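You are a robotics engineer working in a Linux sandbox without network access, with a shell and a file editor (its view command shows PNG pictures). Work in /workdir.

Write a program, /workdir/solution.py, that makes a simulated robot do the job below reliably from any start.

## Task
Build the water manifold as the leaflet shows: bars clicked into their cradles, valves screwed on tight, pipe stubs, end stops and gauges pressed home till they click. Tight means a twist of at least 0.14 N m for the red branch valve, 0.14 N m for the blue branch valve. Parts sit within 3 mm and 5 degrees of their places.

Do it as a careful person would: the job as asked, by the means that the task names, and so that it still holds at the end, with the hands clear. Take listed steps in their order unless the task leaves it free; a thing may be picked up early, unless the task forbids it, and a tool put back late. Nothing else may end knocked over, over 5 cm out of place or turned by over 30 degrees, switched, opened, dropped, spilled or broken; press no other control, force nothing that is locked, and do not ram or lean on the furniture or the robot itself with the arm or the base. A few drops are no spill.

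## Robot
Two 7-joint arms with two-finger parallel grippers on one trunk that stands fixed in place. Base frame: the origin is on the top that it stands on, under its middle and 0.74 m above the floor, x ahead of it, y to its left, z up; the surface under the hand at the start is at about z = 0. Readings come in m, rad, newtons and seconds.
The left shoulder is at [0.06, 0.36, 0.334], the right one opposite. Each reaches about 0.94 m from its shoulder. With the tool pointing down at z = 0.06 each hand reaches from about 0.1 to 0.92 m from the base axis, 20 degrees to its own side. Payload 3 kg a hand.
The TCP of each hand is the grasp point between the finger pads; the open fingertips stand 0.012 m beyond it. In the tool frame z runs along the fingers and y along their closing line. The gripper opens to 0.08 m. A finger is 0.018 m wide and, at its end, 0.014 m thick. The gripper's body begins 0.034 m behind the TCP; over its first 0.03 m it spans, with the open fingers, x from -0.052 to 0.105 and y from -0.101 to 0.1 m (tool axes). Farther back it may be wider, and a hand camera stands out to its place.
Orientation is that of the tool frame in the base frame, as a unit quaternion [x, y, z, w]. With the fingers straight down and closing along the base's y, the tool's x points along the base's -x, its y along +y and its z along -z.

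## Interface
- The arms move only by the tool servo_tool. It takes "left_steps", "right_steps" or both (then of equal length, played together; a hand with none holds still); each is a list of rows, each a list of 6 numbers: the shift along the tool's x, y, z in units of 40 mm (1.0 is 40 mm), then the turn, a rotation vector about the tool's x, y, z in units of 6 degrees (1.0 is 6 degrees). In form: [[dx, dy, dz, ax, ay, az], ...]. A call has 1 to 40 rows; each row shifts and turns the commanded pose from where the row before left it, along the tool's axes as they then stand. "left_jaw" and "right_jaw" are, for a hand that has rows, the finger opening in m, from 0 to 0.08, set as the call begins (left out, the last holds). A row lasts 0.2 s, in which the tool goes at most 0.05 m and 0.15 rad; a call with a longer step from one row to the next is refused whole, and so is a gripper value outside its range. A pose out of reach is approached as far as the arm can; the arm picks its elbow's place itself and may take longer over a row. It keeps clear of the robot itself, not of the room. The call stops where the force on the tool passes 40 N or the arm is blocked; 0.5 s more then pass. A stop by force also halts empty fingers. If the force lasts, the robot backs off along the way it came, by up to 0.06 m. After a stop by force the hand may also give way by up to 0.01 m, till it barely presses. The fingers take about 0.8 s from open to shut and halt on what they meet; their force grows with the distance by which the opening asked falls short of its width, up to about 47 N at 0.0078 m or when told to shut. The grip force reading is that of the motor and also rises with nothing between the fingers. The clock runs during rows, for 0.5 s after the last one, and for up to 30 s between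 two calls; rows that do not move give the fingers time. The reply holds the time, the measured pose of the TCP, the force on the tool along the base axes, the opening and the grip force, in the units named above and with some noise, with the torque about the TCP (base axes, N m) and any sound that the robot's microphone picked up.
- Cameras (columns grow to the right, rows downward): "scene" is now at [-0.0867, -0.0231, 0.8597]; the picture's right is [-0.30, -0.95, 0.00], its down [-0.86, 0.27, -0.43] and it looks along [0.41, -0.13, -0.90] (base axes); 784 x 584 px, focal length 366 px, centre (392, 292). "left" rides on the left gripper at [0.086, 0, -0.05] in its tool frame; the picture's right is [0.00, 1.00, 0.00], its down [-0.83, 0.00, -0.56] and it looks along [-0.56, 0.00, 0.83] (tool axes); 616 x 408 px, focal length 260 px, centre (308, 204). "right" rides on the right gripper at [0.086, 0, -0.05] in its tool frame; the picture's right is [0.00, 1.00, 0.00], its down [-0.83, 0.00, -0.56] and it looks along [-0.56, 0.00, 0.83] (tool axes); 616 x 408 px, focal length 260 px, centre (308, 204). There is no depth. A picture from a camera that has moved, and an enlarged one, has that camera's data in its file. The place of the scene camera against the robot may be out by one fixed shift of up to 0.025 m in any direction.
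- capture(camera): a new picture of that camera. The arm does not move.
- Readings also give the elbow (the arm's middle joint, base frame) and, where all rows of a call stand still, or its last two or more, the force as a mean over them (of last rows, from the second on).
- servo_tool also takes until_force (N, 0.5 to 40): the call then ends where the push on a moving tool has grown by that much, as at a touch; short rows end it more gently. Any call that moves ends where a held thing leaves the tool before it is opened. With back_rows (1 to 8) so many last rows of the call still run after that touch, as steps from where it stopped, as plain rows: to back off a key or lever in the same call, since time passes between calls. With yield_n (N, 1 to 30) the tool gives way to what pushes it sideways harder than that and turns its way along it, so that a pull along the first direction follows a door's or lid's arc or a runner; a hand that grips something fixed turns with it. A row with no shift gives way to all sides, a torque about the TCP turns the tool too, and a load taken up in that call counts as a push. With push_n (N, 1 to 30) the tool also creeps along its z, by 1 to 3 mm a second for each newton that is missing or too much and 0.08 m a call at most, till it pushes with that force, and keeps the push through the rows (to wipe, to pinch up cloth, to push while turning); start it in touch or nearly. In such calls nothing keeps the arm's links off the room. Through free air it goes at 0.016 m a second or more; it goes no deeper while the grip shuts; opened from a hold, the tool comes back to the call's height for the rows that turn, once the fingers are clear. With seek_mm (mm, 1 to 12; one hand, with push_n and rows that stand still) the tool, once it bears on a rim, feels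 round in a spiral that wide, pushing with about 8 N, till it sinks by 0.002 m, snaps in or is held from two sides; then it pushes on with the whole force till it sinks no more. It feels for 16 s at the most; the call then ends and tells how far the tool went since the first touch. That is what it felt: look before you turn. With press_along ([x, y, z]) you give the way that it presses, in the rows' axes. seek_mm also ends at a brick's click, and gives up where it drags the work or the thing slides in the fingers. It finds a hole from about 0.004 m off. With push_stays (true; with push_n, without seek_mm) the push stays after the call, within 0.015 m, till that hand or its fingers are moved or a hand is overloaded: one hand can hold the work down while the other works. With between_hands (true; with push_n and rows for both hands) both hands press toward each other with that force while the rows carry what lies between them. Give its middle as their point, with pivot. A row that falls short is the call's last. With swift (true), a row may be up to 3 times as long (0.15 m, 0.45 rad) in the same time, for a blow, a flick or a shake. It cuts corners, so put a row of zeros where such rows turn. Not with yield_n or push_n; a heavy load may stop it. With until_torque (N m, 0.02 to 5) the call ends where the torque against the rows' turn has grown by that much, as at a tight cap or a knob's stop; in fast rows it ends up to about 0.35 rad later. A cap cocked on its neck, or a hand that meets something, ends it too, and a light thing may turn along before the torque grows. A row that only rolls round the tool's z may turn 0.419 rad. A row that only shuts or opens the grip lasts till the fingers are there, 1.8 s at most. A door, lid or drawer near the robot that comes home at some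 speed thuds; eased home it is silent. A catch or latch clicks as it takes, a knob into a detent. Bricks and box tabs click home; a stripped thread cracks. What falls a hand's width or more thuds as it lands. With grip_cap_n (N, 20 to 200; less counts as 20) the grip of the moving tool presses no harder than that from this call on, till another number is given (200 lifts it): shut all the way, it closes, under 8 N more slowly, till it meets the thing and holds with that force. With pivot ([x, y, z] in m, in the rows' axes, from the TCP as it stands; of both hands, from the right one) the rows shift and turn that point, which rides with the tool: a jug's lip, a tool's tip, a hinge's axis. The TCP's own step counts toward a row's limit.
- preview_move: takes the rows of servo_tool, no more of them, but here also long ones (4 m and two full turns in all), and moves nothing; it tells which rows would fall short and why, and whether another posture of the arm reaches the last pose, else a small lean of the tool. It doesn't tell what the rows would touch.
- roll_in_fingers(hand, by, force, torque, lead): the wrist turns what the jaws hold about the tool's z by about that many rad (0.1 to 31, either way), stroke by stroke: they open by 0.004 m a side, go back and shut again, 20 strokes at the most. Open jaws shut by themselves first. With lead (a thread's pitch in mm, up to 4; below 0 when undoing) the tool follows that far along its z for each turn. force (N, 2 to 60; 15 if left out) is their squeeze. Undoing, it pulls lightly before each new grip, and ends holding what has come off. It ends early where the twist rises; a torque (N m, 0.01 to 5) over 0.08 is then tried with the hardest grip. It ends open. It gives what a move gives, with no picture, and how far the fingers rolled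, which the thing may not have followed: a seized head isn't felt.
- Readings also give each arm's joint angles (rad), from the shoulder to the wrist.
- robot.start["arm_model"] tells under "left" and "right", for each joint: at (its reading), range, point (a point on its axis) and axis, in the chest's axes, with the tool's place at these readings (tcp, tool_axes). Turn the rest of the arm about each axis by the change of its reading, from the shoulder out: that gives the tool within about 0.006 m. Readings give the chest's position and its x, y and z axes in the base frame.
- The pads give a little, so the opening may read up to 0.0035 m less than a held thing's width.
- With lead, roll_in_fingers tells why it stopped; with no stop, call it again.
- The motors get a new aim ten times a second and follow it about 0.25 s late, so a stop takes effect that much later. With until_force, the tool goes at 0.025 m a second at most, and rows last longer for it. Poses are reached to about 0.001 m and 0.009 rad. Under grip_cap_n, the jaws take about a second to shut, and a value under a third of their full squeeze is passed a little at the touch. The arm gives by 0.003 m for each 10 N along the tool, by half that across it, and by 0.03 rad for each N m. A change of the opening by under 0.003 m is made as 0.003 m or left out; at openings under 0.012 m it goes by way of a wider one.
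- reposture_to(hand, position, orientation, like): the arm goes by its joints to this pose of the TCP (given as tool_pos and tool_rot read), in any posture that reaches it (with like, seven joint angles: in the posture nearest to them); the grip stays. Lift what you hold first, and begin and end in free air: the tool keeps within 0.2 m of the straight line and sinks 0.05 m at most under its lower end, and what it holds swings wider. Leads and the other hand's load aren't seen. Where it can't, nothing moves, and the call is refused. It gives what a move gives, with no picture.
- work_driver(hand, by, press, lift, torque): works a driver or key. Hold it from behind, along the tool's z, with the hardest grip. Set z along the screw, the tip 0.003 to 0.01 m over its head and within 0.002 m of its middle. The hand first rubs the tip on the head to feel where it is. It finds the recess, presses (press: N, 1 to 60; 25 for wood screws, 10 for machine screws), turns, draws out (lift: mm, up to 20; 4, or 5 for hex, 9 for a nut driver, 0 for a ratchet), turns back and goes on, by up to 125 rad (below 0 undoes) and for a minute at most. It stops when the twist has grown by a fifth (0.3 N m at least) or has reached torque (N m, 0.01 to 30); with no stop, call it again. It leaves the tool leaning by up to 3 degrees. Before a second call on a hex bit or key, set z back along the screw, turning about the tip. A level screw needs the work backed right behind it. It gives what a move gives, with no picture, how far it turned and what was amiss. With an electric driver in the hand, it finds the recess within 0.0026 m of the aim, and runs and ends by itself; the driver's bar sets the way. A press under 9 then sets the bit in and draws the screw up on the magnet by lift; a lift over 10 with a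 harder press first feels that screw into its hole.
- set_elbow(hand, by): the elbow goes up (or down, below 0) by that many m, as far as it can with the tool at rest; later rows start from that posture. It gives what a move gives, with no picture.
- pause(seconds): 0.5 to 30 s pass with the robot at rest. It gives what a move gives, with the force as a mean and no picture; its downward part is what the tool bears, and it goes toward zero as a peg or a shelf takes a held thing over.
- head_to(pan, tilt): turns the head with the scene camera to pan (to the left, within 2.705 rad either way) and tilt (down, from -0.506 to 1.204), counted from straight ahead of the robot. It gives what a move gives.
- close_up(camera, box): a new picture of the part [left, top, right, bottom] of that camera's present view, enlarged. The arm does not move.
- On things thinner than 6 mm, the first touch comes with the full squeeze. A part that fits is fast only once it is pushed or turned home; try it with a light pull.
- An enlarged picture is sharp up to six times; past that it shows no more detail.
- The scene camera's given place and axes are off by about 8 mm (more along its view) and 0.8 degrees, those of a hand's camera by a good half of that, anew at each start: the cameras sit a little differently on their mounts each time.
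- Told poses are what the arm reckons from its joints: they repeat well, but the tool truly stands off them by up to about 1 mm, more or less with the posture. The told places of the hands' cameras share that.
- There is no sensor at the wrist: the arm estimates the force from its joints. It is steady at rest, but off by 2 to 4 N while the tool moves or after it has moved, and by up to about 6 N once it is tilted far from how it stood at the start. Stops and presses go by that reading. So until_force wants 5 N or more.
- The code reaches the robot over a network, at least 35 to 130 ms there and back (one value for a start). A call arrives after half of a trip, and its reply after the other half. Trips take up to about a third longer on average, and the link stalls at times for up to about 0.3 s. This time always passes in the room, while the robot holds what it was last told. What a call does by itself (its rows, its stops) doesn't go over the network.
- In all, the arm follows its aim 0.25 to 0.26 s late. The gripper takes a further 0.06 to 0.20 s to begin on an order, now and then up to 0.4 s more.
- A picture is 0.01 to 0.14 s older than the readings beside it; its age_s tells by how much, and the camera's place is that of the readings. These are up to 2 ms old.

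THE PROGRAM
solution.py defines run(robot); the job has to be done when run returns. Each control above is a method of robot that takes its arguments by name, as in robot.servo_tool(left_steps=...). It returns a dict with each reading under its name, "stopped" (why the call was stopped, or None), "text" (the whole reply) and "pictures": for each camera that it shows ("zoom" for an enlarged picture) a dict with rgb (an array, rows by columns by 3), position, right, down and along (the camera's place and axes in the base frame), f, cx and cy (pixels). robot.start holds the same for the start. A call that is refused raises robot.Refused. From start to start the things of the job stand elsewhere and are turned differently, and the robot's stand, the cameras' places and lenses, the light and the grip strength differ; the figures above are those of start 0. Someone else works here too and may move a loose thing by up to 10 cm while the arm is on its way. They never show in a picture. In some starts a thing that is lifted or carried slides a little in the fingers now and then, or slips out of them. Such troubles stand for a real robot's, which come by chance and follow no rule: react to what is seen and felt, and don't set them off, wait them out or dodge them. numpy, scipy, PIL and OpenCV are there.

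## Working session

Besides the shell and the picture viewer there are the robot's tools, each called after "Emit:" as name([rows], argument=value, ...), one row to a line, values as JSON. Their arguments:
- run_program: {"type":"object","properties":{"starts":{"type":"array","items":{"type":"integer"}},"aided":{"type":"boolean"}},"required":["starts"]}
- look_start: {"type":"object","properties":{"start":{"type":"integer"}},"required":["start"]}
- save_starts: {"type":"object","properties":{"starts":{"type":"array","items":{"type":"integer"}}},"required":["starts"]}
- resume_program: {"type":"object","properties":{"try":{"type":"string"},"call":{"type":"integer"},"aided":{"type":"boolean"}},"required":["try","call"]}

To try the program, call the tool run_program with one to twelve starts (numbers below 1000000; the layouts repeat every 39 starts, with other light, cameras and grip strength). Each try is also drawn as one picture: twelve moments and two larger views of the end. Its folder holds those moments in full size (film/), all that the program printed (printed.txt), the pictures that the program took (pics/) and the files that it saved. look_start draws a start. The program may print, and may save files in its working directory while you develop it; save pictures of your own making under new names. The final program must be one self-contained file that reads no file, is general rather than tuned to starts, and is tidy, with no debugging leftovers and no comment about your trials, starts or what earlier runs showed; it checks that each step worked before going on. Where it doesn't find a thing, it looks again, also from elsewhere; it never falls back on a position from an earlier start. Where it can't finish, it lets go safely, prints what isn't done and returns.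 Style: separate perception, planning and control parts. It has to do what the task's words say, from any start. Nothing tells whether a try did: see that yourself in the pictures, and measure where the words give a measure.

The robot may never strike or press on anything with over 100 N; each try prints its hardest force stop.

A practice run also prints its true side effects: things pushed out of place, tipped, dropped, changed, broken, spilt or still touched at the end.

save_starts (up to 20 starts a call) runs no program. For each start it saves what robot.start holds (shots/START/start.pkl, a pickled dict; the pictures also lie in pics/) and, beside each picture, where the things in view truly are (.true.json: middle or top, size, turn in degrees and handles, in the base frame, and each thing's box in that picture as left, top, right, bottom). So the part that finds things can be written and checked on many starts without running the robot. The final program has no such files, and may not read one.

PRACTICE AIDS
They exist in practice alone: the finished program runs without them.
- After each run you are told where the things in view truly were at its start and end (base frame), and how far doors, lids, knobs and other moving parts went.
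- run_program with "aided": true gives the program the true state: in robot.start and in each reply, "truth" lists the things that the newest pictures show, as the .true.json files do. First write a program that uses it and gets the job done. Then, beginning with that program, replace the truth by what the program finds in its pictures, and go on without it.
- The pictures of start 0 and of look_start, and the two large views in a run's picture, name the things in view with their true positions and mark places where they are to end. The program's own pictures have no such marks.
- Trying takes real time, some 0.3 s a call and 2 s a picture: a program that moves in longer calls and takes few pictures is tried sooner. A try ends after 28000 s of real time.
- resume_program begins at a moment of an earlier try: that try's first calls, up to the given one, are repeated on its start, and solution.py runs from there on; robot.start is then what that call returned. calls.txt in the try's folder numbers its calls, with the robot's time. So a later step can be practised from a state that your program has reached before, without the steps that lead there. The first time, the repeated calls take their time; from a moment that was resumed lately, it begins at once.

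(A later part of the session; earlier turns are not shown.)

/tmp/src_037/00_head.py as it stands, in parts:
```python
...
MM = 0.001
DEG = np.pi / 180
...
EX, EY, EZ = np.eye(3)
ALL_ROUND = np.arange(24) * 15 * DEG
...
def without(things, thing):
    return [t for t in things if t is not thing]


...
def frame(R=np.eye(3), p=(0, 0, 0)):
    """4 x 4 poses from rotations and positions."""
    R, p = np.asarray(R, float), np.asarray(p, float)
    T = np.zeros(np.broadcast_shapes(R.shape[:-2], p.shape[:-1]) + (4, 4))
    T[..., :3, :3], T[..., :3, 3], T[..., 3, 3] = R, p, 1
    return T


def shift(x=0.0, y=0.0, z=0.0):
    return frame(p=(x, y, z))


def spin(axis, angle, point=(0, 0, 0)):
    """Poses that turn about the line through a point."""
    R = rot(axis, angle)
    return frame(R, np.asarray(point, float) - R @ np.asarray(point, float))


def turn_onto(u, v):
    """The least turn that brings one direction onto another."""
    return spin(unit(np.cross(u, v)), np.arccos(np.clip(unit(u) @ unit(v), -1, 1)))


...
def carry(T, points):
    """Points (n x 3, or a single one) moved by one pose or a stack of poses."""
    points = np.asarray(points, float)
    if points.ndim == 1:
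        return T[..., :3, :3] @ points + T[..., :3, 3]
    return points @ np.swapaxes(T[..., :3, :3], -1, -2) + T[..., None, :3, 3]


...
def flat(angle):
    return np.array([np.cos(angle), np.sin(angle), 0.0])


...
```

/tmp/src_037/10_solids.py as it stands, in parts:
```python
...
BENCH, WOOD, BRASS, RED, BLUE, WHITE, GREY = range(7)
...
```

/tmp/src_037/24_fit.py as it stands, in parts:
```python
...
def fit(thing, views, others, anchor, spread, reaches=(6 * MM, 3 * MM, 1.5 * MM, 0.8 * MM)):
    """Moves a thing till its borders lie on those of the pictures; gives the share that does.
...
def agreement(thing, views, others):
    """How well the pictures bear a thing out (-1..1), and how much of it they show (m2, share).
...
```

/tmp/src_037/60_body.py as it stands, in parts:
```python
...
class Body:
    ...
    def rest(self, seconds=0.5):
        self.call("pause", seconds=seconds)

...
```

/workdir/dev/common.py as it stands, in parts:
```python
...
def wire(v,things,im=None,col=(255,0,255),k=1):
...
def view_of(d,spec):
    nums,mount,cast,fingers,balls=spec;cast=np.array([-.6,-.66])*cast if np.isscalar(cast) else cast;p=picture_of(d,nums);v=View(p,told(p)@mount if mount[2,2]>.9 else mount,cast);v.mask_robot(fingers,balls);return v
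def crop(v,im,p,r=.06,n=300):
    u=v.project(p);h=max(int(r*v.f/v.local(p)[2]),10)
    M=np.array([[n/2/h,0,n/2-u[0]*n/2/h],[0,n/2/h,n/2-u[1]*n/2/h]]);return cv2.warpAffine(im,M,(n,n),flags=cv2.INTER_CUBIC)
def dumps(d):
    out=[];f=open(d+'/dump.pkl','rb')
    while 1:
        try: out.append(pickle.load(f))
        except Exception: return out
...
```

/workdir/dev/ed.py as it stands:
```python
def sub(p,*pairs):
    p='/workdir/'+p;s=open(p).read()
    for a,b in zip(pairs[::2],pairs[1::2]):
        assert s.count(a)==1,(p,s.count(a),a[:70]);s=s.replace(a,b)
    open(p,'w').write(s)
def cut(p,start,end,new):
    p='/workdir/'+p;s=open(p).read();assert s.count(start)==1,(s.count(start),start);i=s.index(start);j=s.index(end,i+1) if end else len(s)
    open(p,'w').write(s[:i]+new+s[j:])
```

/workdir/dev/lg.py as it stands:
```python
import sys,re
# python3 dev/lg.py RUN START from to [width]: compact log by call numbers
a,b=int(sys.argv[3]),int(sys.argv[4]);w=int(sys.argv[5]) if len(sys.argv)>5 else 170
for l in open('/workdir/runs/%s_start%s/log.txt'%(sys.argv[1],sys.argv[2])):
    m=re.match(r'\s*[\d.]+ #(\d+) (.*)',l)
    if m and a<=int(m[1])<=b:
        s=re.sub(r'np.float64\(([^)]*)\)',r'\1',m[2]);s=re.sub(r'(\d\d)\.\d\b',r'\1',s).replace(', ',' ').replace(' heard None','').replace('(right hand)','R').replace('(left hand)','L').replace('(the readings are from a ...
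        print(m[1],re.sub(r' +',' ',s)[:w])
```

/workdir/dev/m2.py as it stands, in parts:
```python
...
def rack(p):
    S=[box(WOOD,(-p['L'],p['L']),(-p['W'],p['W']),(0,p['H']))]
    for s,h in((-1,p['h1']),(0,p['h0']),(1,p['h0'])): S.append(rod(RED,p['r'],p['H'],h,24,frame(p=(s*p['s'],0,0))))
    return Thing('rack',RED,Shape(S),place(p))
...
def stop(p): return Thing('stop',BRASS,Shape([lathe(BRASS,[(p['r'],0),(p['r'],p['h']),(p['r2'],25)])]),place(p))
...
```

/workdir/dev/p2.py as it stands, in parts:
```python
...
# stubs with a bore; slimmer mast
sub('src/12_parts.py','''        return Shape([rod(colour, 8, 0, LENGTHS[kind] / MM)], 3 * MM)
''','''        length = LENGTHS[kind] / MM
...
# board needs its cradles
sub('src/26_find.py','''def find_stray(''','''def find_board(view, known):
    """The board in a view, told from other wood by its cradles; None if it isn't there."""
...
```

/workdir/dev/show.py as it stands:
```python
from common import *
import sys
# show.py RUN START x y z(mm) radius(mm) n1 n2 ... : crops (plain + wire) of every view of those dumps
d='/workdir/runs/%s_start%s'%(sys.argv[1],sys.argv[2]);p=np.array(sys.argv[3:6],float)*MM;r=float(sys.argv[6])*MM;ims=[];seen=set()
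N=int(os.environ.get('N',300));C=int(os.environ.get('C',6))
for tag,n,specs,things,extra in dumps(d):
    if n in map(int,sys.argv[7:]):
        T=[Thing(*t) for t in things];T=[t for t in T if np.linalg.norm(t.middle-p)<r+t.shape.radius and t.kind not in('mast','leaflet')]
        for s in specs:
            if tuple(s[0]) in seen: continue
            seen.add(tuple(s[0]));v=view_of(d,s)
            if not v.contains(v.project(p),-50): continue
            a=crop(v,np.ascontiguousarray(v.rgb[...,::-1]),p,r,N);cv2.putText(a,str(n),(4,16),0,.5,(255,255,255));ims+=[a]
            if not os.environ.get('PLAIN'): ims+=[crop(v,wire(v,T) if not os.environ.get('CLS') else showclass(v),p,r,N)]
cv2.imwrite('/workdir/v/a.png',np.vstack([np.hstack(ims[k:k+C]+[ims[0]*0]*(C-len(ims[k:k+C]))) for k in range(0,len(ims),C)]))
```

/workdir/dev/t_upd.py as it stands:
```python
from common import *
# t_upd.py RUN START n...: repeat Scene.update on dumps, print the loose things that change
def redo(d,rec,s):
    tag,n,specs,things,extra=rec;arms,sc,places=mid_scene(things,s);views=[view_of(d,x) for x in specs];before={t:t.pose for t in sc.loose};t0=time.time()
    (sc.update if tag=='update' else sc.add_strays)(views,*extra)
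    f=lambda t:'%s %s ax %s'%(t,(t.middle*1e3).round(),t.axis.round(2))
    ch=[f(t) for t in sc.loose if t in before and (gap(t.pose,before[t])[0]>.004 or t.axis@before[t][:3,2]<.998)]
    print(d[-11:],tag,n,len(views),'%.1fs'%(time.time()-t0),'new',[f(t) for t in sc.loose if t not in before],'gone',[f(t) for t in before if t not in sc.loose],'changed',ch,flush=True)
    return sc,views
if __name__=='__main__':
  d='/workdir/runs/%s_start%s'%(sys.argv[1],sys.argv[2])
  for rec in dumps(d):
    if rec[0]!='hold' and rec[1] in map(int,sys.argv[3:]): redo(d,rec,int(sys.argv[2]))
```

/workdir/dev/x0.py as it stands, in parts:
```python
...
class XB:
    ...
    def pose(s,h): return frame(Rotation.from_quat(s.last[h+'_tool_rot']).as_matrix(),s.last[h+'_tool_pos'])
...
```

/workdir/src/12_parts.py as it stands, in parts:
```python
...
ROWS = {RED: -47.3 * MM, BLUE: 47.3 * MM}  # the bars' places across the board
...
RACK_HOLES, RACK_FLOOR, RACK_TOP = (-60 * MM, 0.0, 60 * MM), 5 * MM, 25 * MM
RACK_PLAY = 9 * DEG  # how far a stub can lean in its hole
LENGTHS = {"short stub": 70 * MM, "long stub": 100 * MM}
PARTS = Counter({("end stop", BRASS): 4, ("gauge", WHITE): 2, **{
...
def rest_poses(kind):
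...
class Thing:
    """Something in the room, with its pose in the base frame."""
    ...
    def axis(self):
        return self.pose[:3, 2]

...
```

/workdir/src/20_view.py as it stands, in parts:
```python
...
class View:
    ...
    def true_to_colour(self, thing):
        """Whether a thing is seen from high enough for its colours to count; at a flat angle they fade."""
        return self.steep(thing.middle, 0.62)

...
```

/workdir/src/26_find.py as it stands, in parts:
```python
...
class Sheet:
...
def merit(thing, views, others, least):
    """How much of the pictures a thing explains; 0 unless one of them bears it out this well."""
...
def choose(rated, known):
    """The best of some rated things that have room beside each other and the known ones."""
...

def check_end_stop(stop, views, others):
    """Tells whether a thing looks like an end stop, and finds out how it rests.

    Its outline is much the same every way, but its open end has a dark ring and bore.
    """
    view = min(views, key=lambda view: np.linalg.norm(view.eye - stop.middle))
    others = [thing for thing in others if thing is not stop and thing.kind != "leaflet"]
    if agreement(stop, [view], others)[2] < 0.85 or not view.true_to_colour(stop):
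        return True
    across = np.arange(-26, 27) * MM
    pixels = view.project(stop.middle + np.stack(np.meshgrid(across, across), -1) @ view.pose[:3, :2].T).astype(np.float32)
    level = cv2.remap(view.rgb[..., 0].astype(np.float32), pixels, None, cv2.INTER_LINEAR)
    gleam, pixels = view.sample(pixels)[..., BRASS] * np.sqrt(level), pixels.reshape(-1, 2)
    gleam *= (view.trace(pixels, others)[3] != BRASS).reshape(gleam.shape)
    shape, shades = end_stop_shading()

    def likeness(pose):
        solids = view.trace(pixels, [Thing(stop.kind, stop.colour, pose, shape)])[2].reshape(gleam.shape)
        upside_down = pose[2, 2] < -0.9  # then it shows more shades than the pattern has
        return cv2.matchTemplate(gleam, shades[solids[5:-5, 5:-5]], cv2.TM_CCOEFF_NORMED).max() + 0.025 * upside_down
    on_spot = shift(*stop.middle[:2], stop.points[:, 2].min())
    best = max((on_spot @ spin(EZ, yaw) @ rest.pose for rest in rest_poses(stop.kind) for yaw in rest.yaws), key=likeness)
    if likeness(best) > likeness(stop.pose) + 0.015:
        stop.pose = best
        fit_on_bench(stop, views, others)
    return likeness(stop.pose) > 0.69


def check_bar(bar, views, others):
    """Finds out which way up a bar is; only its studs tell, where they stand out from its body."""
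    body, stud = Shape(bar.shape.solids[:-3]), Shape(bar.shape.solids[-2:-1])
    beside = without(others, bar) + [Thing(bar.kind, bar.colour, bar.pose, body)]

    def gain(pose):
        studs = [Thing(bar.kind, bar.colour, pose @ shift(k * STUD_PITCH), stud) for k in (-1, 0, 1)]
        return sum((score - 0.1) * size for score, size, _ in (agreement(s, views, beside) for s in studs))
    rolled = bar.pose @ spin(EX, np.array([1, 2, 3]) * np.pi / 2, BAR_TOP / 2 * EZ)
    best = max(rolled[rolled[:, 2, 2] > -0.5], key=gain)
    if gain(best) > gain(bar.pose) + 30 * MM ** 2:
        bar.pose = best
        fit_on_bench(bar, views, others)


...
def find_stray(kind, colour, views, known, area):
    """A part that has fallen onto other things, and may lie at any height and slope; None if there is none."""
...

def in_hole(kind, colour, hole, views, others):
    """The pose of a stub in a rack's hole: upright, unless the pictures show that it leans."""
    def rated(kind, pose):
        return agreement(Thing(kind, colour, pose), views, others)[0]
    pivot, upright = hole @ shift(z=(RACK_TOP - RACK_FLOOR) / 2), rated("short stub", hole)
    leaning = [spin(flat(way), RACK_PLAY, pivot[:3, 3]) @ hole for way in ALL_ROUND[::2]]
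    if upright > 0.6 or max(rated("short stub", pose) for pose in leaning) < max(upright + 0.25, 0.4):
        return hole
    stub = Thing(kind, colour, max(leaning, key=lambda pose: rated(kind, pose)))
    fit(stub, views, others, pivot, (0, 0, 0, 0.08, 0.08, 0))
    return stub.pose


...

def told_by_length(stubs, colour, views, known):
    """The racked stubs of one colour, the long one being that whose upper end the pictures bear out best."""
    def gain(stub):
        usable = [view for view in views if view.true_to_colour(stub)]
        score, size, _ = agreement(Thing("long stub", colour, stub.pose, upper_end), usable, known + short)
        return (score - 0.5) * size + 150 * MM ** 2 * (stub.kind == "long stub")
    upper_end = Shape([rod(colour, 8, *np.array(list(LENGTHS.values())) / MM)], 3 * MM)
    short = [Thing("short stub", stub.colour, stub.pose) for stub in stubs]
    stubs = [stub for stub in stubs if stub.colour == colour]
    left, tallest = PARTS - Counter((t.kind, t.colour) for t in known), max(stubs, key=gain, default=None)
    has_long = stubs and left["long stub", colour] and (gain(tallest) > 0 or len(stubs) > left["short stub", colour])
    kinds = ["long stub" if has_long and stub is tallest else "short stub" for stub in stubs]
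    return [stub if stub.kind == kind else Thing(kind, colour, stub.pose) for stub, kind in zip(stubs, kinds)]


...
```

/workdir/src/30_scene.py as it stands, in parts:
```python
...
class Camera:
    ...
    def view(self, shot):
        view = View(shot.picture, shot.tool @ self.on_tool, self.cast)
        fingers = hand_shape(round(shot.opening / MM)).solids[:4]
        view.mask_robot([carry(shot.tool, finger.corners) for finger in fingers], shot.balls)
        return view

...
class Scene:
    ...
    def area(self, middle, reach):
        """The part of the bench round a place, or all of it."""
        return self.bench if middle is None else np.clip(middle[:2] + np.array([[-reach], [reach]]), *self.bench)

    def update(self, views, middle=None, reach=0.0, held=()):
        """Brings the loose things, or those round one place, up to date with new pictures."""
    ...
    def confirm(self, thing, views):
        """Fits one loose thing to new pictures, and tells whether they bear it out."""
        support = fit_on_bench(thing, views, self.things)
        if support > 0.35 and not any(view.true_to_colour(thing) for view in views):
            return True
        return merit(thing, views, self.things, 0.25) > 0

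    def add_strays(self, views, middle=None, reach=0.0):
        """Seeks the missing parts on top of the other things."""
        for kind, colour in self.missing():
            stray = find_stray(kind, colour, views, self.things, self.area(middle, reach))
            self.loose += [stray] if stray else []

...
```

View /workdir/v/a.png

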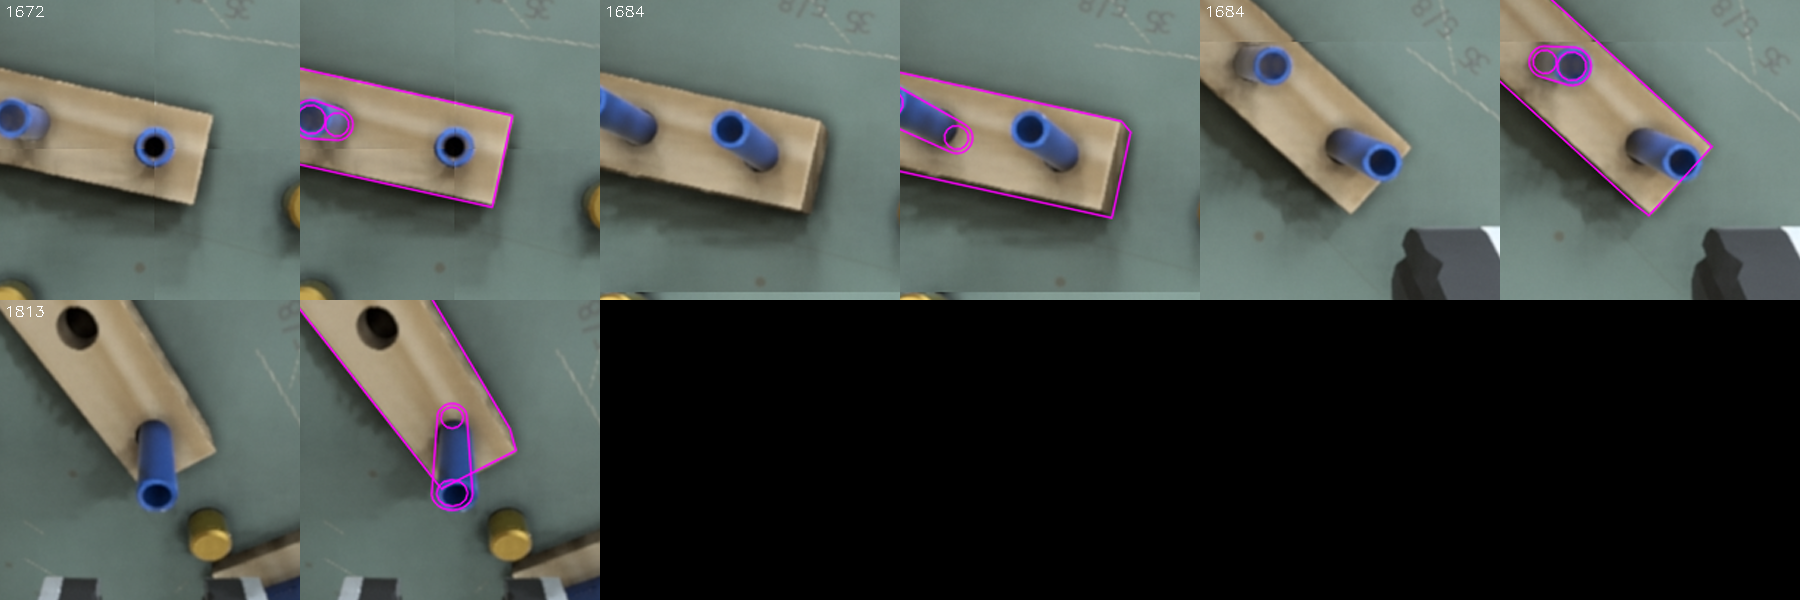

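```bash
cd /workdir && cat > dev/t_x.py <<'E'
from t_upd import *
d='/workdir/runs/037_start43'
for rec in dumps(d):
  if rec[0]=='update' and rec[1] in (1684,1953,1965,1994,2042):
    sc,views=redo(d,rec,43);rack=min([t for t in sc.loose if t.kind=='rack'],key=lambda t:np.linalg.norm(t.middle-rec[4][0]))
    hole=min([rack.pose@shift(x,0,RACK_FLOOR) for x in RACK_HOLES],key=lambda h:np.linalg.norm(h[:2,3]-rec[4][0][:2]));print(hole[:3,3])
    others=[t for t in sc.things if not(t.racked and np.linalg.norm(t.pose[:3,3]-hole[:3,3])<.025)];pv=(hole@shift(z=.01))[:3,3]
    for kind in LENGTHS:
      for v in views:
        print(kind,'up %.2f'%agreement(Thing(kind,BLUE,hole),[v],others)[0],np.array([agreement(Thing(kind,BLUE,spin(flat(w),RACK_PLAY,pv)@hole),[v],others)[0] for w in ALL_ROUND[::2]]).round(1))
E
python3 dev/t_x.py | cut -c1-200;  CLS=1 python3 dev/show.py 037 43 383 -140 40 50 1965 1994
```

```text
037_start43 update 1684 3 3.4s new [] gone [] changed []
[ 0.382 -0.02   0.005]
short stub up 0.45 [-0.1 -0.1 -0.1 -0.1 -0.1 -0.1  0.   0.1  0.1 -0.  -0.1 -0.1]
short stub up 0.44 [0.3 0.1 0.  0.  0.1 0.2 0.2 0.3 0.3 0.4 0.5 0.5]
short stub up 0.23 [-0.2 -0.2 -0.2 -0.2 -0.1 -0.   0.2  0.3  0.2  0.1 -0.  -0.1]
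long stub up 0.14 [-0.2 -0.2 -0.2 -0.2 -0.2 -0.1 -0.   0.1  0.1  0.  -0.1 -0.1]
long stub up 0.31 [-0.1 -0.2 -0.3 -0.2 -0.   0.2  0.3  0.2  0.1  0.   0.1  0. ]
long stub up 0.19 [-0.1 -0.1 -0.2 -0.4 -0.3 -0.2 -0.1  0.  -0.1 -0.2 -0.2 -0.1]
037_start43 update 1953 1 1.2s new [] gone [] changed []
[ 0.388 -0.139  0.005]
short stub up -0.35 [-0.1 -0.3 -0.4 -0.4 -0.5 -0.5 -0.5 -0.4 -0.4 -0.3 -0.1  0. ]
long stub up -0.45 [-0.1 -0.3 -0.5 -0.6 -0.6 -0.6 -0.6 -0.5 -0.5 -0.3 -0.1  0.2]
037_start43 update 1965 3 3.7s new [] gone [] changed []
[ 0.388 -0.139  0.005]
short stub up -0.32 [-0.1 -0.3 -0.4 -0.4 -0.5 -0.5 -0.5 -0.4 -0.4 -0.3 -0.1  0. ]
short stub up 0.58 [0.5 0.3 0.2 0.2 0.2 0.3 0.3 0.3 0.4 0.5 0.6 0.7]
short stub up -0.35 [-0.3 -0.5 -0.5 -0.6 -0.7 -0.7 -0.6 -0.4 -0.2 -0.1 -0.1 -0.2]
long stub up -0.41 [-0.1 -0.3 -0.5 -0.6 -0.6 -0.6 -0.6 -0.5 -0.5 -0.3 -0.1  0.2]
long stub up 0.57 [ 0.4  0.  -0.2 -0.1  0.1  0.3  0.4  0.3  0.2  0.3  0.6  0.8]
long stub up -0.47 [-0.2 -0.5 -0.6 -0.7 -0.8 -0.8 -0.7 -0.6 -0.3 -0.1  0.  -0. ]
037_start43 update 1994 1 0.7s new [] gone [] changed ['blue long stub [ 388. -139.   55.] ax [0. 0. 1.]']
[ 0.388 -0.139  0.005]
short stub up 0.63 [0.3 0.1 0.1 0.2 0.4 0.7 0.7 0.5 0.4 0.4 0.4 0.5]
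long stub up 0.51 [ 0.2 -0.1 -0.2 -0.1  0.1  0.3  0.3  0.1  0.1  0.2  0.4  0.6]
037_start43 update 2042 1 0.8s new [] gone [] changed ['blue long stub [ 387. -139.   55.] ax [0. 0. 1.]']
[ 0.387 -0.139  0.005]
short stub up 0.03 [ 0.2  0.  -0.1 -0.2 -0.4 -0.4 -0.4 -0.2  0.   0.3  0.4  0.3]
long stub up -0.19 [ 0.3  0.1 -0.2 -0.5 -0.6 -0.6 -0.6 -0.5 -0.3  0.2  0.4  0.5]
```

View /workdir/v/a.png

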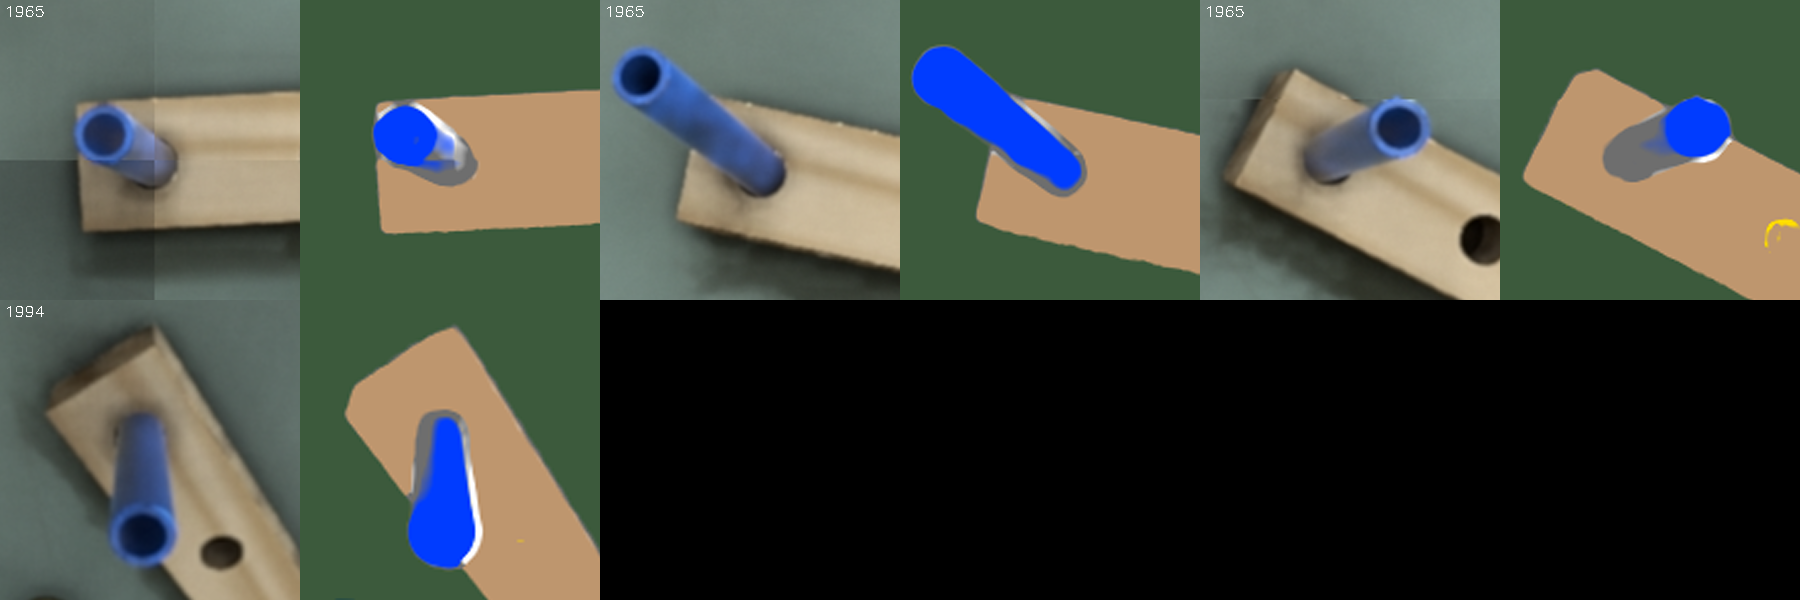

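```bash
cd /workdir && python3 - <<'E'
import sys;sys.path.insert(0,'dev')
from ed import *
cut('src/26_find.py','def in_hole(','def told_by_length(','''def holes_of(rack):
    return [rack.pose @ shift(x, 0, RACK_FLOOR) for x in RACK_HOLES]


def stub_in(hole, things):
    return next((t for t in things if t.racked and np.linalg.norm(t.pose[:3, 3] - hole[:3, 3]) < 25 * MM), None)


def fit_lean(stub, hole, views, others):
    """Fits a stub that leans in a rack's hole."""
    pivot = carry(hole, (RACK_TOP - RACK_FLOOR) / 2 * EZ)
    stub.pose = shift(*pivot) @ turn_onto(EZ, stub.axis) @ shift(*-pivot) @ hole
    fit(stub, views, others, frame(p=pivot), (0, 0, 0, 0.08, 0.08, 0))


def find_leaning(kind, colour, views, known):
    """A stub that has fallen back into a rack, and leans there; None if there is none."""
    rated = []
    for hole in [hole for rack in known if rack.kind == "rack" for hole in holes_of(rack) if not stub_in(hole, known)]:
        rivals = [Thing(kind, colour, hole @ spin(flat(way), lean * DEG, (RACK_TOP - RACK_FLOOR) / 2 * EZ))
                  for lean in (4, 8, 12) for way in ALL_ROUND]
        stub = max(rivals, key=lambda rival: agreement(rival, views, known)[0])
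        fit_lean(stub, hole, views, known)
        rated.append((merit(stub, views, known, 0.4), stub))
    return next(iter(choose(rated, known)), None)


def stubs_in(rack, views, known, former):
    """The stubs in a rack's holes, new ones taken for short; former ones stay unless the pictures deny them."""
    views, found = [view for view in views if view.true_to_colour(rack)], []
    for hole in holes_of(rack):
        same = stub_in(hole, former)
        others = known + without(former, same)
        if same:
            if same.axis[2] < np.cos(2 * DEG) and views:
                fit_lean(same, hole, views, others)
            else:
                same.pose = hole
            score, _, shown = agreement(Thing("short stub", same.colour, same.pose), views, others)
            if score > -0.3 or shown < 0.4:
                found.append(same)
                continue
        rivals = [Thing("short stub", colour, hole) for colour in ROWS if views]
        found += choose([(merit(stub, views, others, 0.4), stub) for stub in rivals], known)
    return found


''')
sub('src/12_parts.py','''RACK_PLAY = 9 * DEG  # how far a stub can lean in its hole
''','')
sub('src/30_scene.py','''            stray = find_stray(kind, colour, views, self.things, self.area(middle, reach))
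''','''            stray = kind in LENGTHS and find_leaning(kind, colour, views, self.things)
            stray = stray or find_stray(kind, colour, views, self.things, self.area(middle, reach))
''')
E
cat > dev/t_x.py <<'E'
from t_upd import *
d='/workdir/runs/037_start43';R={(r[0],r[1]):r for r in dumps(d)}
for k in (('update',1672),('update',1684),('stray',1684),('stray',1989),('stray',2037),('stray',1965)): sc,v=redo(d,R[k],43)
ims=[]
for n in (1970,1994,2018,2042,2127,2283,2317):
    r=R['update',n];views=[view_of(d,x) for x in r[2]];sc.update(views,*r[4]);t=[t for t in sc.loose if t.racked and t.colour==BLUE]
    print(n,[(str(x),x.middle,x.axis) for x in t],sc.confirm(t[0],views),carry(t[0].pose,.09*EZ));ims.append(crop(views[0],wire(views[0],t),t[0].middle,.06,250))
cv2.imwrite('/workdir/v/a.png',np.hstack(ims))
E
python3 dev/t_x.py | cut -c1-200
```

```text
037_start43 update 1672 1 1.2s new ['blue short stub [382. -19.  40.] ax [0. 0. 1.]'] gone [] changed []
037_start43 update 1684 3 2.9s new ['blue short stub [382. -20.  40.] ax [0. 0. 1.]'] gone [] changed []
037_start43 stray 1684 3 0.5s new ['blue short stub [382. -19.  40.] ax [-0.03  0.02  1.  ]'] gone [] changed []
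037_start43 stray 1989 3 1.5s new ['blue long stub [ 384. -145.   54.] ax [-0.09 -0.15  0.98]'] gone [] changed []
037_start43 stray 2037 3 1.6s new ['blue long stub [ 384. -145.   54.] ax [-0.09 -0.14  0.99]'] gone [] changed []
037_start43 stray 1965 3 1.6s new ['blue long stub [ 384. -145.   54.] ax [-0.09 -0.15  0.98]'] gone [] changed []
1970 [('blue long stub', array([ 0.385, -0.145,  0.054]), array([-0.085, -0.148,  0.985]))] True [ 0.382 -0.151  0.094]
1994 [('blue long stub', array([ 0.385, -0.144,  0.054]), array([-0.086, -0.133,  0.987]))] True [ 0.381 -0.149  0.094]
2018 [('blue long stub', array([ 0.384, -0.143,  0.055]), array([-0.097, -0.123,  0.988]))] True [ 0.381 -0.148  0.094]
2042 [('blue long stub', array([ 0.383, -0.144,  0.054]), array([-0.099, -0.139,  0.985]))] True [ 0.379 -0.15   0.094]
2127 [('blue long stub', array([ 0.385, -0.145,  0.054]), array([-0.084, -0.141,  0.986]))] True [ 0.381 -0.15   0.094]
2283 [('blue long stub', array([ 0.382, -0.145,  0.054]), array([-0.133, -0.147,  0.98 ]))] True [ 0.377 -0.151  0.093]
2317 [('blue long stub', array([ 0.381, -0.146,  0.054]), array([-0.147, -0.15 ,  0.978]))] True [ 0.375 -0.152  0.093]
```

View /workdir/v/a.png

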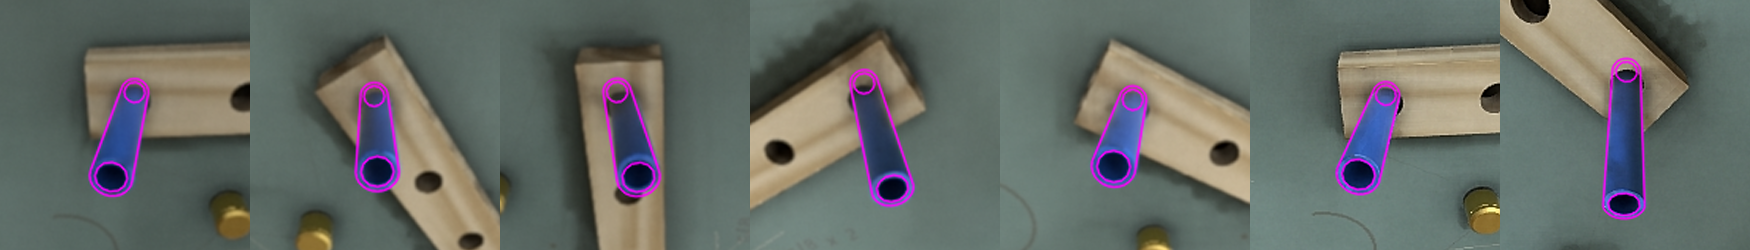

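```bash
cd /workdir && python3 dev/lg.py 037 49 0 99999 180 | grep -v -E "hold|aim|approach \(|took|REFUSED|valve 0|turning|release|SCREW|on: |press True|snap|touch" | head -130
```

```text
116 survey 22 missing {} board [315 -250 0.0] [[84 -1.0 -50] [90 1.9 -52]]
116 PLAN blue bar 5s right carry blue bar [116 -516 14] w 20 lean [44 46] to [279 -770 44] cost 6.7
146 PLAN blue bar 2s right mount blue bar [280 -768 20] w 28 lean [0.0 0.0] to [362 -250 38] cost 3.5
186 PRESS_HOME blue bar 0 1
186  pressing ('left' [0.0 0.0 52] 0.0 0.5)
211 PLAN red bar 5s left mount red bar [221 45 20] w 28 lean [0.0 0.0] to [268 -250 38] cost 2.6
250 PRESS_HOME red bar 1 2
250  pressing ('left' [0.0 0.0 52] 0.0 0.1)
269 PLAN blue valve 9s right carry blue valve [577 -517 14] w 24 lean [39 51] to [219 -793 60] cost 7.4
290  repos stopped R: the held thing left the tool pos [323 -776 128] F [1.2 0.6 -0.9] w 0.0
290 SETBACK right the right arm was stopped: stopped R: the held thing left the tool; the commanded pose is now the measured one w 0.0
291 LOOK_OVER [323 -776 128]
298  update new [('blue valve' [262 -707 17] 0.0)] gone []
298 PLAN blue valve 11s right carry blue valve [262 -707 17] w 24 lean [31 59] to [199 -789 59] cost 8.9
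331 PLAN blue valve 1s right mount blue valve [202 -788 29] w 24 lean [0.0 0.0] to [362 -330 105] cost 4.6
341  servo stopped in row 5 R: the held thing left the tool pos [197 -787 112] F [-0.3 0.7 -1.7] w 0.0
341 SETBACK right the blue valve slipped out of the fingers w 0.0
342 LOOK_OVER [197 -787 112]
349  update new [('blue valve' [258 -797 14] 0.0)] gone []
349 PLAN blue valve 8s right carry blue valve [258 -797 14] w 24 lean [44 46] to [225 -788 60] cost 4.7
370 PLAN blue valve 1s right mount blue valve [221 -789 29] w 24 lean [0.0 0.0] to [362 -330 105] cost 4.0
517  screwed True 3.17 FINAL YAW 1.1
517 PLAN blue valve 15s right carry blue valve [461 -356 14] w 58 lean [0.0 0.0] to [202 -791 14] cost 4.7
548 PLAN blue valve 7s right carry blue valve [200 -787 14] w 24 lean [44 46] to [205 -788 60] cost 4.9
570 PLAN blue valve 1s right mount blue valve [201 -789 29] w 24 lean [0.0 0.0] to [362 -250 105] cost 3.4
740  screwed True 3.0 FINAL YAW 1.5
740 PLAN blue valve 10s right carry blue valve [303 -543 14] w 58 lean [0.0 0.0] to [180 -792 14] cost 6.2
767 PLAN blue valve 5s right carry blue valve [181 -787 14] w 24 lean [44 46] to [180 -793 60] cost 4.6
778  servo stopped in row 6 R: the held thing left the tool pos [213 -791 83] F [-0.2 -0.4 -2.8] w 0.0
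778 SETBACK right the blue valve slipped out of the fingers w 0.0
779 LOOK_OVER [213 -791 83]
786  update new [('blue valve' [195 -790 14] 0.0)] gone []
786 PLAN blue valve 5s right carry blue valve [195 -790 14] w 24 lean [44 46] to [205 -788 60] cost 4.6
809 PLAN blue valve 2s right mount blue valve [201 -789 29] w 24 lean [0.0 0.0] to [362 -170 105] cost 2.5
823  repos stopped R: the held thing left the tool heard thud pos [429 -284 226] F [0.1 0.8 -1.2] w 0.0
823 SETBACK right the right arm was stopped: stopped R: the held thing left the tool; the commanded pose is now the measured one w 0.0
824 LOOK_OVER [429 -284 226]
831  update new [('blue valve' [497 -147 14] 0.0)] gone []
831 PLAN blue valve 15s right carry blue valve [497 -147 14] w 58 lean [0.0 0.0] to [182 -791 14] cost 4.5
857 PLAN blue valve 6s right carry blue valve [180 -787 14] w 24 lean [44 46] to [175 -788 60] cost 4.7
880 PLAN blue valve 2s right mount blue valve [179 -790 29] w 24 lean [0.0 0.0] to [362 -170 105] cost 3.8
909  servo None heard pop pos [361 -170 110] F [0.5 -1.1 -3.6] w 0.0245
1022  screwed True 3.17 FINAL YAW -2.2
1022 PLAN red valve 2s left mount red valve [392 -63 29] w 24 lean [0.0 0.0] to [268 -330 105] cost 7.7
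1218  screwed True 3.11 FINAL YAW -6.8
1218 PLAN red valve 10s left carry red valve [541 147 14] w 24 lean [28 62] to [565 313 59] cost 8.1
1245 PLAN red valve 1s left mount red valve [560 310 29] w 24 lean [0.0 0.0] to [268 -250 105] cost 2.1
1390  screwed True 3.17 FINAL YAW -1.6
1390 PLAN red valve 15s left carry red valve [153 -43 14] w 37 lean [0.0 0.0] to [562 312 14] cost 5.8
1418 PLAN red valve 7s left carry red valve [560 311 14] w 24 lean [44 46] to [563 315 60] cost 5.0
1442 PLAN red valve 1s left mount red valve [561 311 29] w 24 lean [0.0 0.0] to [267 -170 105] cost 2.0
1580  screwed True 3.0 FINAL YAW 0.0
1580 PLAN blue short stub 1s right mount blue short stub [389 -519 40] w 16 lean [0.0 0.0] to [362 -250 146] cost 3.5
1631 PLAN blue short stub 1s right mount blue short stub [404 -576 40] w 16 lean [0.0 0.0] to [362 -170 146] cost 2.1
1674 PLAN red short stub 3s left mount red short stub [375 16 40] w 16 lean [0.0 0.0] to [268 -330 146] cost 5.1
1737 PLAN red short stub 2s left mount red short stub [361 73 40] w 16 lean [0.0 0.0] to [268 -250 146] cost 2.5
1782 PLAN blue long stub 1s right mount blue long stub [419 -633 55] w 16 lean [0.0 0.0] to [362 -330 176] cost 3.8
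1837 PLAN red long stub 2s left mount red long stub [346 132 55] w 16 lean [0.0 0.0] to [267 -170 176] cost 2.4
1886 PLAN end stop 2s right mount end stop [524 -439 12] w 24 lean [0.0 0.0] to [362 -250 154] cost 3.7
1895  update new [('end stop' [485 -476 12] 1.0)] gone [('end stop' [524 -439 12])]
1895  approach None
1895 PLAN end stop 2s right mount end stop [485 -476 12] w 24 lean [0.0 0.0] to [362 -250 154] cost 3.6
1905  repos stopped R: the held thing left the tool pos [485 -476 128] F [0.1 -0.4 -2.7] w 0.0
1905 SETBACK right the right arm was stopped: stopped R: the held thing left the tool; the commanded pose is now the measured one w 0.0
1906 LOOK_OVER [485 -476 128]
1913  update new [('end stop' [487 -478 12] 1.0)] gone []
1913 PLAN end stop 2s right mount end stop [487 -478 12] w 24 lean [0.0 0.0] to [362 -250 154] cost 3.7
1958 PLAN end stop 2s right mount end stop [463 96 12] w 24 lean [0.0 0.0] to [362 -170 154] cost 2.7
2000 PLAN end stop 1s right mount end stop [508 -546 12] w 24 lean [15 15] to [268 -330 154] cost 13
2048 PLAN end stop 2s left mount end stop [447 204 12] w 24 lean [0.0 0.0] to [268 -250 154] cost 3.1
2066  repos stopped L: the held thing left the tool heard thud pos [442 7.9 166] F [0.1 -2.1 -0.8] w 0.0
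2066 SETBACK left the left arm was stopped: stopped L: the held thing left the tool; the commanded pose is now the measured one w 0.0
2067 LOOK_OVER [442 7.9 166]
2074  update new [('end stop' [393 86 12] 1.0)] gone []
2074 PLAN end stop 1s left mount end stop [393 86 12] w 24 lean [0.0 0.0] to [268 -250 154] cost 6.5
2080  approach None
2080 PLAN end stop 8s NONE
2080 LOOK_EVERYWHERE {}
2139  STRAYS 0s [] missing {}
2139 PLAN end stop 8s NONE
2139 LOOK_EVERYWHERE {}
2198  STRAYS 0s [] missing {}
2198 PLAN end stop 8s NONE
2198 LOOK_EVERYWHERE {}
2258  STRAYS 0s [] missing {}
2258 PLAN end stop 9s NONE
2258 PLAN end stop 8s NONE
2258 LOOK_EVERYWHERE {}
2317  STRAYS 0s [] missing {}
2317 PLAN end stop 8s NONE
2317 LOOK_EVERYWHERE {}
2376  STRAYS 0s [] missing {}
2376 PLAN end stop 9s NONE
2376 LOOK_EVERYWHERE {}
2436  STRAYS 0s [] missing {}
2436 PLAN end stop 10s NONE
2436 PLAN gauge 3s left mount gauge [286 -79 20] w 42 lean [0.0 0.0] to [362 -330 199] cost 3.0
2472 PRESS_HOME blue bar 11 12
2472  pressing ('left' [40 -11 42] 50 5.9)
2499  press False F [-1.0 1.0 36] zero [1.0 0.0 0.0]
2500  servo e tool passed its limit at 41 N pos [376 -213 62] F [-0.3 0.9 1.4] w 0.0
2501 PRESS_HOME red bar 11 12
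2501  pressing None
2501 SETBACK left no hand gets over the red bar w 0.0
2502 PRESS_HOME gauge 11 12
2502  pressing ('left' [0.0 0.0 52] 0.0 0.2)
2529 PLAN gauge 1s right mount gauge [467 -754 20] w 42 lean [0.0 0.0] to [267 -170 199] cost 4.5
2584 PLAN end stop 8s NONE
2584 LOOK_EVERYWHERE {}
2646  STRAYS 0s [] missing {}
2646 PLAN end stop 8s NONE
2646 LOOK_EVERYWHERE {}
2705  STRAYS 0s [] missing {}
2705 PLAN end stop 9s NONE
2705 LOOK_EVERYWHERE {}
2765  STRAYS 0s [] missing {}
2765 PLAN end stop 8s NONE
2765 PLAN end stop 9s NONE
2765 LOOK_EVERYWHERE {}
2824  STRAYS 0s [] missing {}
2824 PLAN end stop 7s NONE
2824 LOOK_EVERYWHERE {}
2883  STRAYS 0s [] missing {}
2883 PLAN end stop 7s NONE
2883 LOOK_EVERYWHERE {}
2943  STRAYS 0s [] missing {}
2943 PLAN end stop 7s NONE
2944 END ['end stop'] real 4447 cpu 614
```

```bash
cd /workdir && python3 dev/show.py 037 49 393 86 12 60 2074 2080; python3 dev/lg.py 037 49 2436 2530 150;  python3 dev/lg.py 037 49 880 935 150
```

```text
2436  STRAYS 0s [] missing {}
2436 PLAN end stop 10s NONE
2436 PLAN gauge 3s left mount gauge [286 -79 20] w 42 lean [0.0 0.0] to [362 -330 199] cost 3.0
2446  approach ([-0.2 1.1 0.0] [0.0 0.0 0.0])
2451  took w 0.0414 39
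2457  hold 0.80 [0.4 0.1 -0.9] [0.1 0.1 0.0]
2457  aim part-nominal [-0.5 -0.5 0.0] tool [362 -331 198]
2461  hold 0.81 [0.2 0.1 -0.1] [0.0 0.0 -0.0]
2461  aim part-nominal [-0.6 -0.3 0.0] tool [362 -331 198]
2470  on: above 11 F [-0.9 3.4 7.6]
2470  release at home+ [0.3 0.5 11] [-0.0 -0.0 -0.0]
2472 PRESS_HOME blue bar 11 12
2472  pressing ('left' [40 -11 42] 50 5.9)
2499  press False F [-1.0 1.0 36] zero [1.0 0.0 0.0]
2500  servo e tool passed its limit at 41 N pos [376 -213 62] F [-0.3 0.9 1.4] w 0.0
2501 PRESS_HOME red bar 11 12
2501  pressing None
2501 SETBACK left no hand gets over the red bar w 0.0
2502 PRESS_HOME gauge 11 12
2502  pressing ('left' [0.0 0.0 52] 0.0 0.2)
2528  servo None heard snap pos [362 -330 218] F [0.7 0.2 21] w 0.0
2528  press True F [-1.0 1.0 21] zero [1.0 -1.0 1.0]
2529 PLAN gauge 1s right mount gauge [467 -754 20] w 42 lean [0.0 0.0] to [267 -170 199] cost 4.5
880 PLAN blue valve 2s right mount blue valve [179 -790 29] w 24 lean [0.0 0.0] to [362 -170 105] cost 3.8
886  approach ([0.7 -2.0 0.0] [0.0 0.0 0.7])
891  took w 0.0245 40
899  hold 0.76 [-0.7 -0.2 -0.5] [0.0 -0.0 -1.9]
899  aim part-nominal [-0.7 0.5 0.0] tool [361 -169 105]
903  hold 0.76 [-0.1 -0.1 -0.0] [0.0 -0.0 0.3]
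903  aim part-nominal [-0.9 0.1 0.0] tool [360 -170 105]
909  servo None heard pop pos [361 -170 110] F [0.5 -1.1 -3.6] w 0.0245
910  on: above 5.5 F [-3.2 -3.5 10]
914  release at home+ [0.3 -0.6 5.6] [-0.0 -0.1 -0.0]
915  servo None heard snap pos [361 -170 110] F [0.5 0.5 0.3] w 0.0376
916  turning ('right' [-230 75] 2.2)
916 SCREW blue valve [362 -170 48]
928  valve 0.72 [1.6 -0.6 5.6] [0.0 0.0 -2.1]
```

View /workdir/v/a.png

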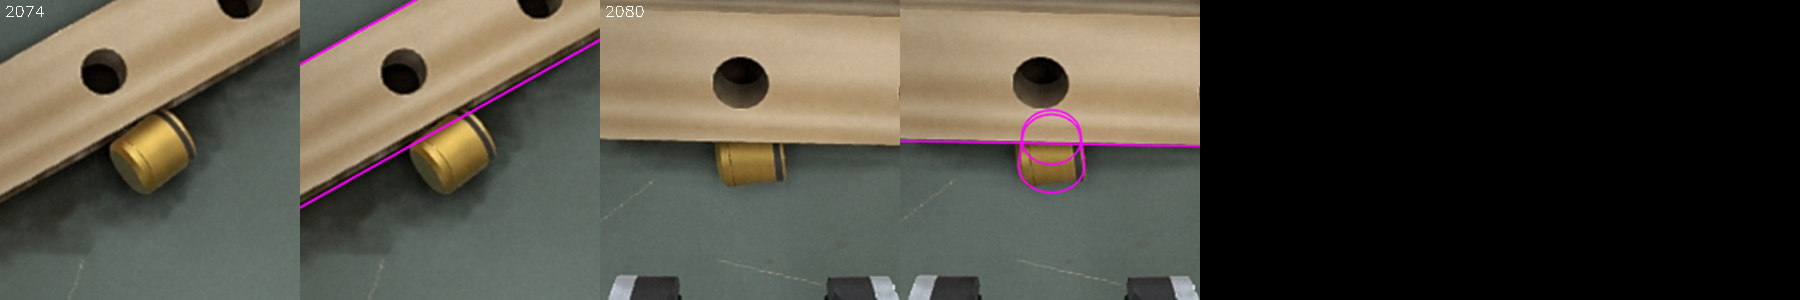

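```bash
cd /workdir && for d in runs/03[567]_start*; do n=$(grep -c -E "held thing left the tool heard|slipped out" $d/log.txt); m=$(grep -c "SETBACK.*\(left the tool\|slipped\)" $d/log.txt); echo -n "${d#runs/0}:$m "; done | sed 's/_start/-/g'; echo; cat dev/t_es.py; cat > dev/t_x.py <<'E'
from t_upd import *
src=open('/workdir/src/26_find.py').read()
i=src.index('def check_end_stop');j=src.index('def check_bar')
code=src[i:j].replace('    best = max((on_spot','''    print('   cur %.2f'%likeness(stop.pose),stop.axis,[np.array([likeness(on_spot @ spin(EZ, yaw) @ rest.pose) for yaw in rest.yaws]).round(2).max() for rest in rest_poses(stop.kind)])
    best = max((on_spot''').replace('''        return True
''','''        print('   skip',stop.middle,agreement(stop, [view], others)[2],view.true_to_colour(stop));return True
''')
import t_upd,common
exec(code,common.__dict__)
for s,ns in ((43,(2537,2548,2613)),(49,(2074,2080,2139))):
  d='/workdir/runs/037_start%d'%s;R={(r[0],r[1]):r for r in dumps(d)}
  for n in ns: redo(d,R['update',n],s)
E
python3 dev/t_x.py | cut -c1-220
```

```text
35-16:4 35-21:2 35-26:0 35-3:0 35-30:3 35-31:1 35-32:0 35-33:0 35-36:0 35-37:0 35-38:0 35-6:4 36-14:0 36-16:0 36-19:1 36-25:1 36-26:0 36-31:3 36-33:2 36-34:0 36-35:3 36-38:0 36-6:4 36-9:1 37-39:0 37-40:0 37-41:0 37-42:5 37-43:6 37-44:2 37-46:0 37-47:0 37-49:6 37-50:2 37-51:0 37-52:0 
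from common import *
import common
d='runs/035_start6';ims=[]
for tag,n,specs,things,extra in dumps(d):
    if tag=='update' and specs and 1870<n<2590:
        T=[Thing(*t) for t in things]
        for p in [t.middle for t in T if t.kind=='end stop' and t.middle[0]>.5 and -.39<t.middle[1]<-.3]:
            s=[t for t in T if t.kind=='end stop' and np.allclose(t.middle,p)][0]
            views=[view_of(d,x) for x in specs];v=min(views,key=lambda v:np.linalg.norm(v.eye-s.middle))
            if not v.shows(p[None])[0]: continue
            common.DBG=None;r=check_end_stop(s,views,T);print(n,p,r,s.axis,unit(v.eye-p)[2].round(2),np.linalg.norm(v.eye-p).round(2))
            ims.append(lab(crop(v,np.ascontiguousarray(v.rgb[...,::-1]),p,.03,150),n))
cv2.imwrite('v/a.png',mont(ims,8))
   cur 0.82 [0. 0. 1.] [np.float64(0.82), np.float64(0.83), np.float64(0.78)]
037_start43 update 2537 1 0.8s new ['end stop [384.  44.  12.] ax [0. 0. 1.]'] gone [] changed []
   cur 0.86 [0. 0. 1.] [np.float64(0.86), np.float64(0.92), np.float64(0.79)]
037_start43 update 2548 1 0.4s new [] gone [] changed ['end stop [383.  45.  12.] ax [ 0. -0. -1.]']
   cur 0.87 [0. 0. 1.] [np.float64(0.87), np.float64(0.9), np.float64(0.81)]
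037_start43 update 2613 1 0.5s new ['end stop [383.  45.  12.] ax [ 0. -0. -1.]'] gone ['end stop [383.  45.  12.] ax [ 0. -0. -1.]'] changed []
   cur 0.88 [0. 0. 1.] [np.float64(0.88), np.float64(0.82), np.float64(0.89)]
037_start49 update 2074 1 0.8s new ['end stop [393.  87.  12.] ax [0. 0. 1.]'] gone [] changed []
   skip [0.391 0.084 0.013] 0.5895953757225434 True
037_start49 update 2080 1 0.4s new [] gone [] changed []
   cur 0.88 [0. 0. 1.] [np.float64(0.88), np.float64(0.8), np.float64(0.87)]
037_start49 update 2139 9 10.8s new [] gone [] changed []
```

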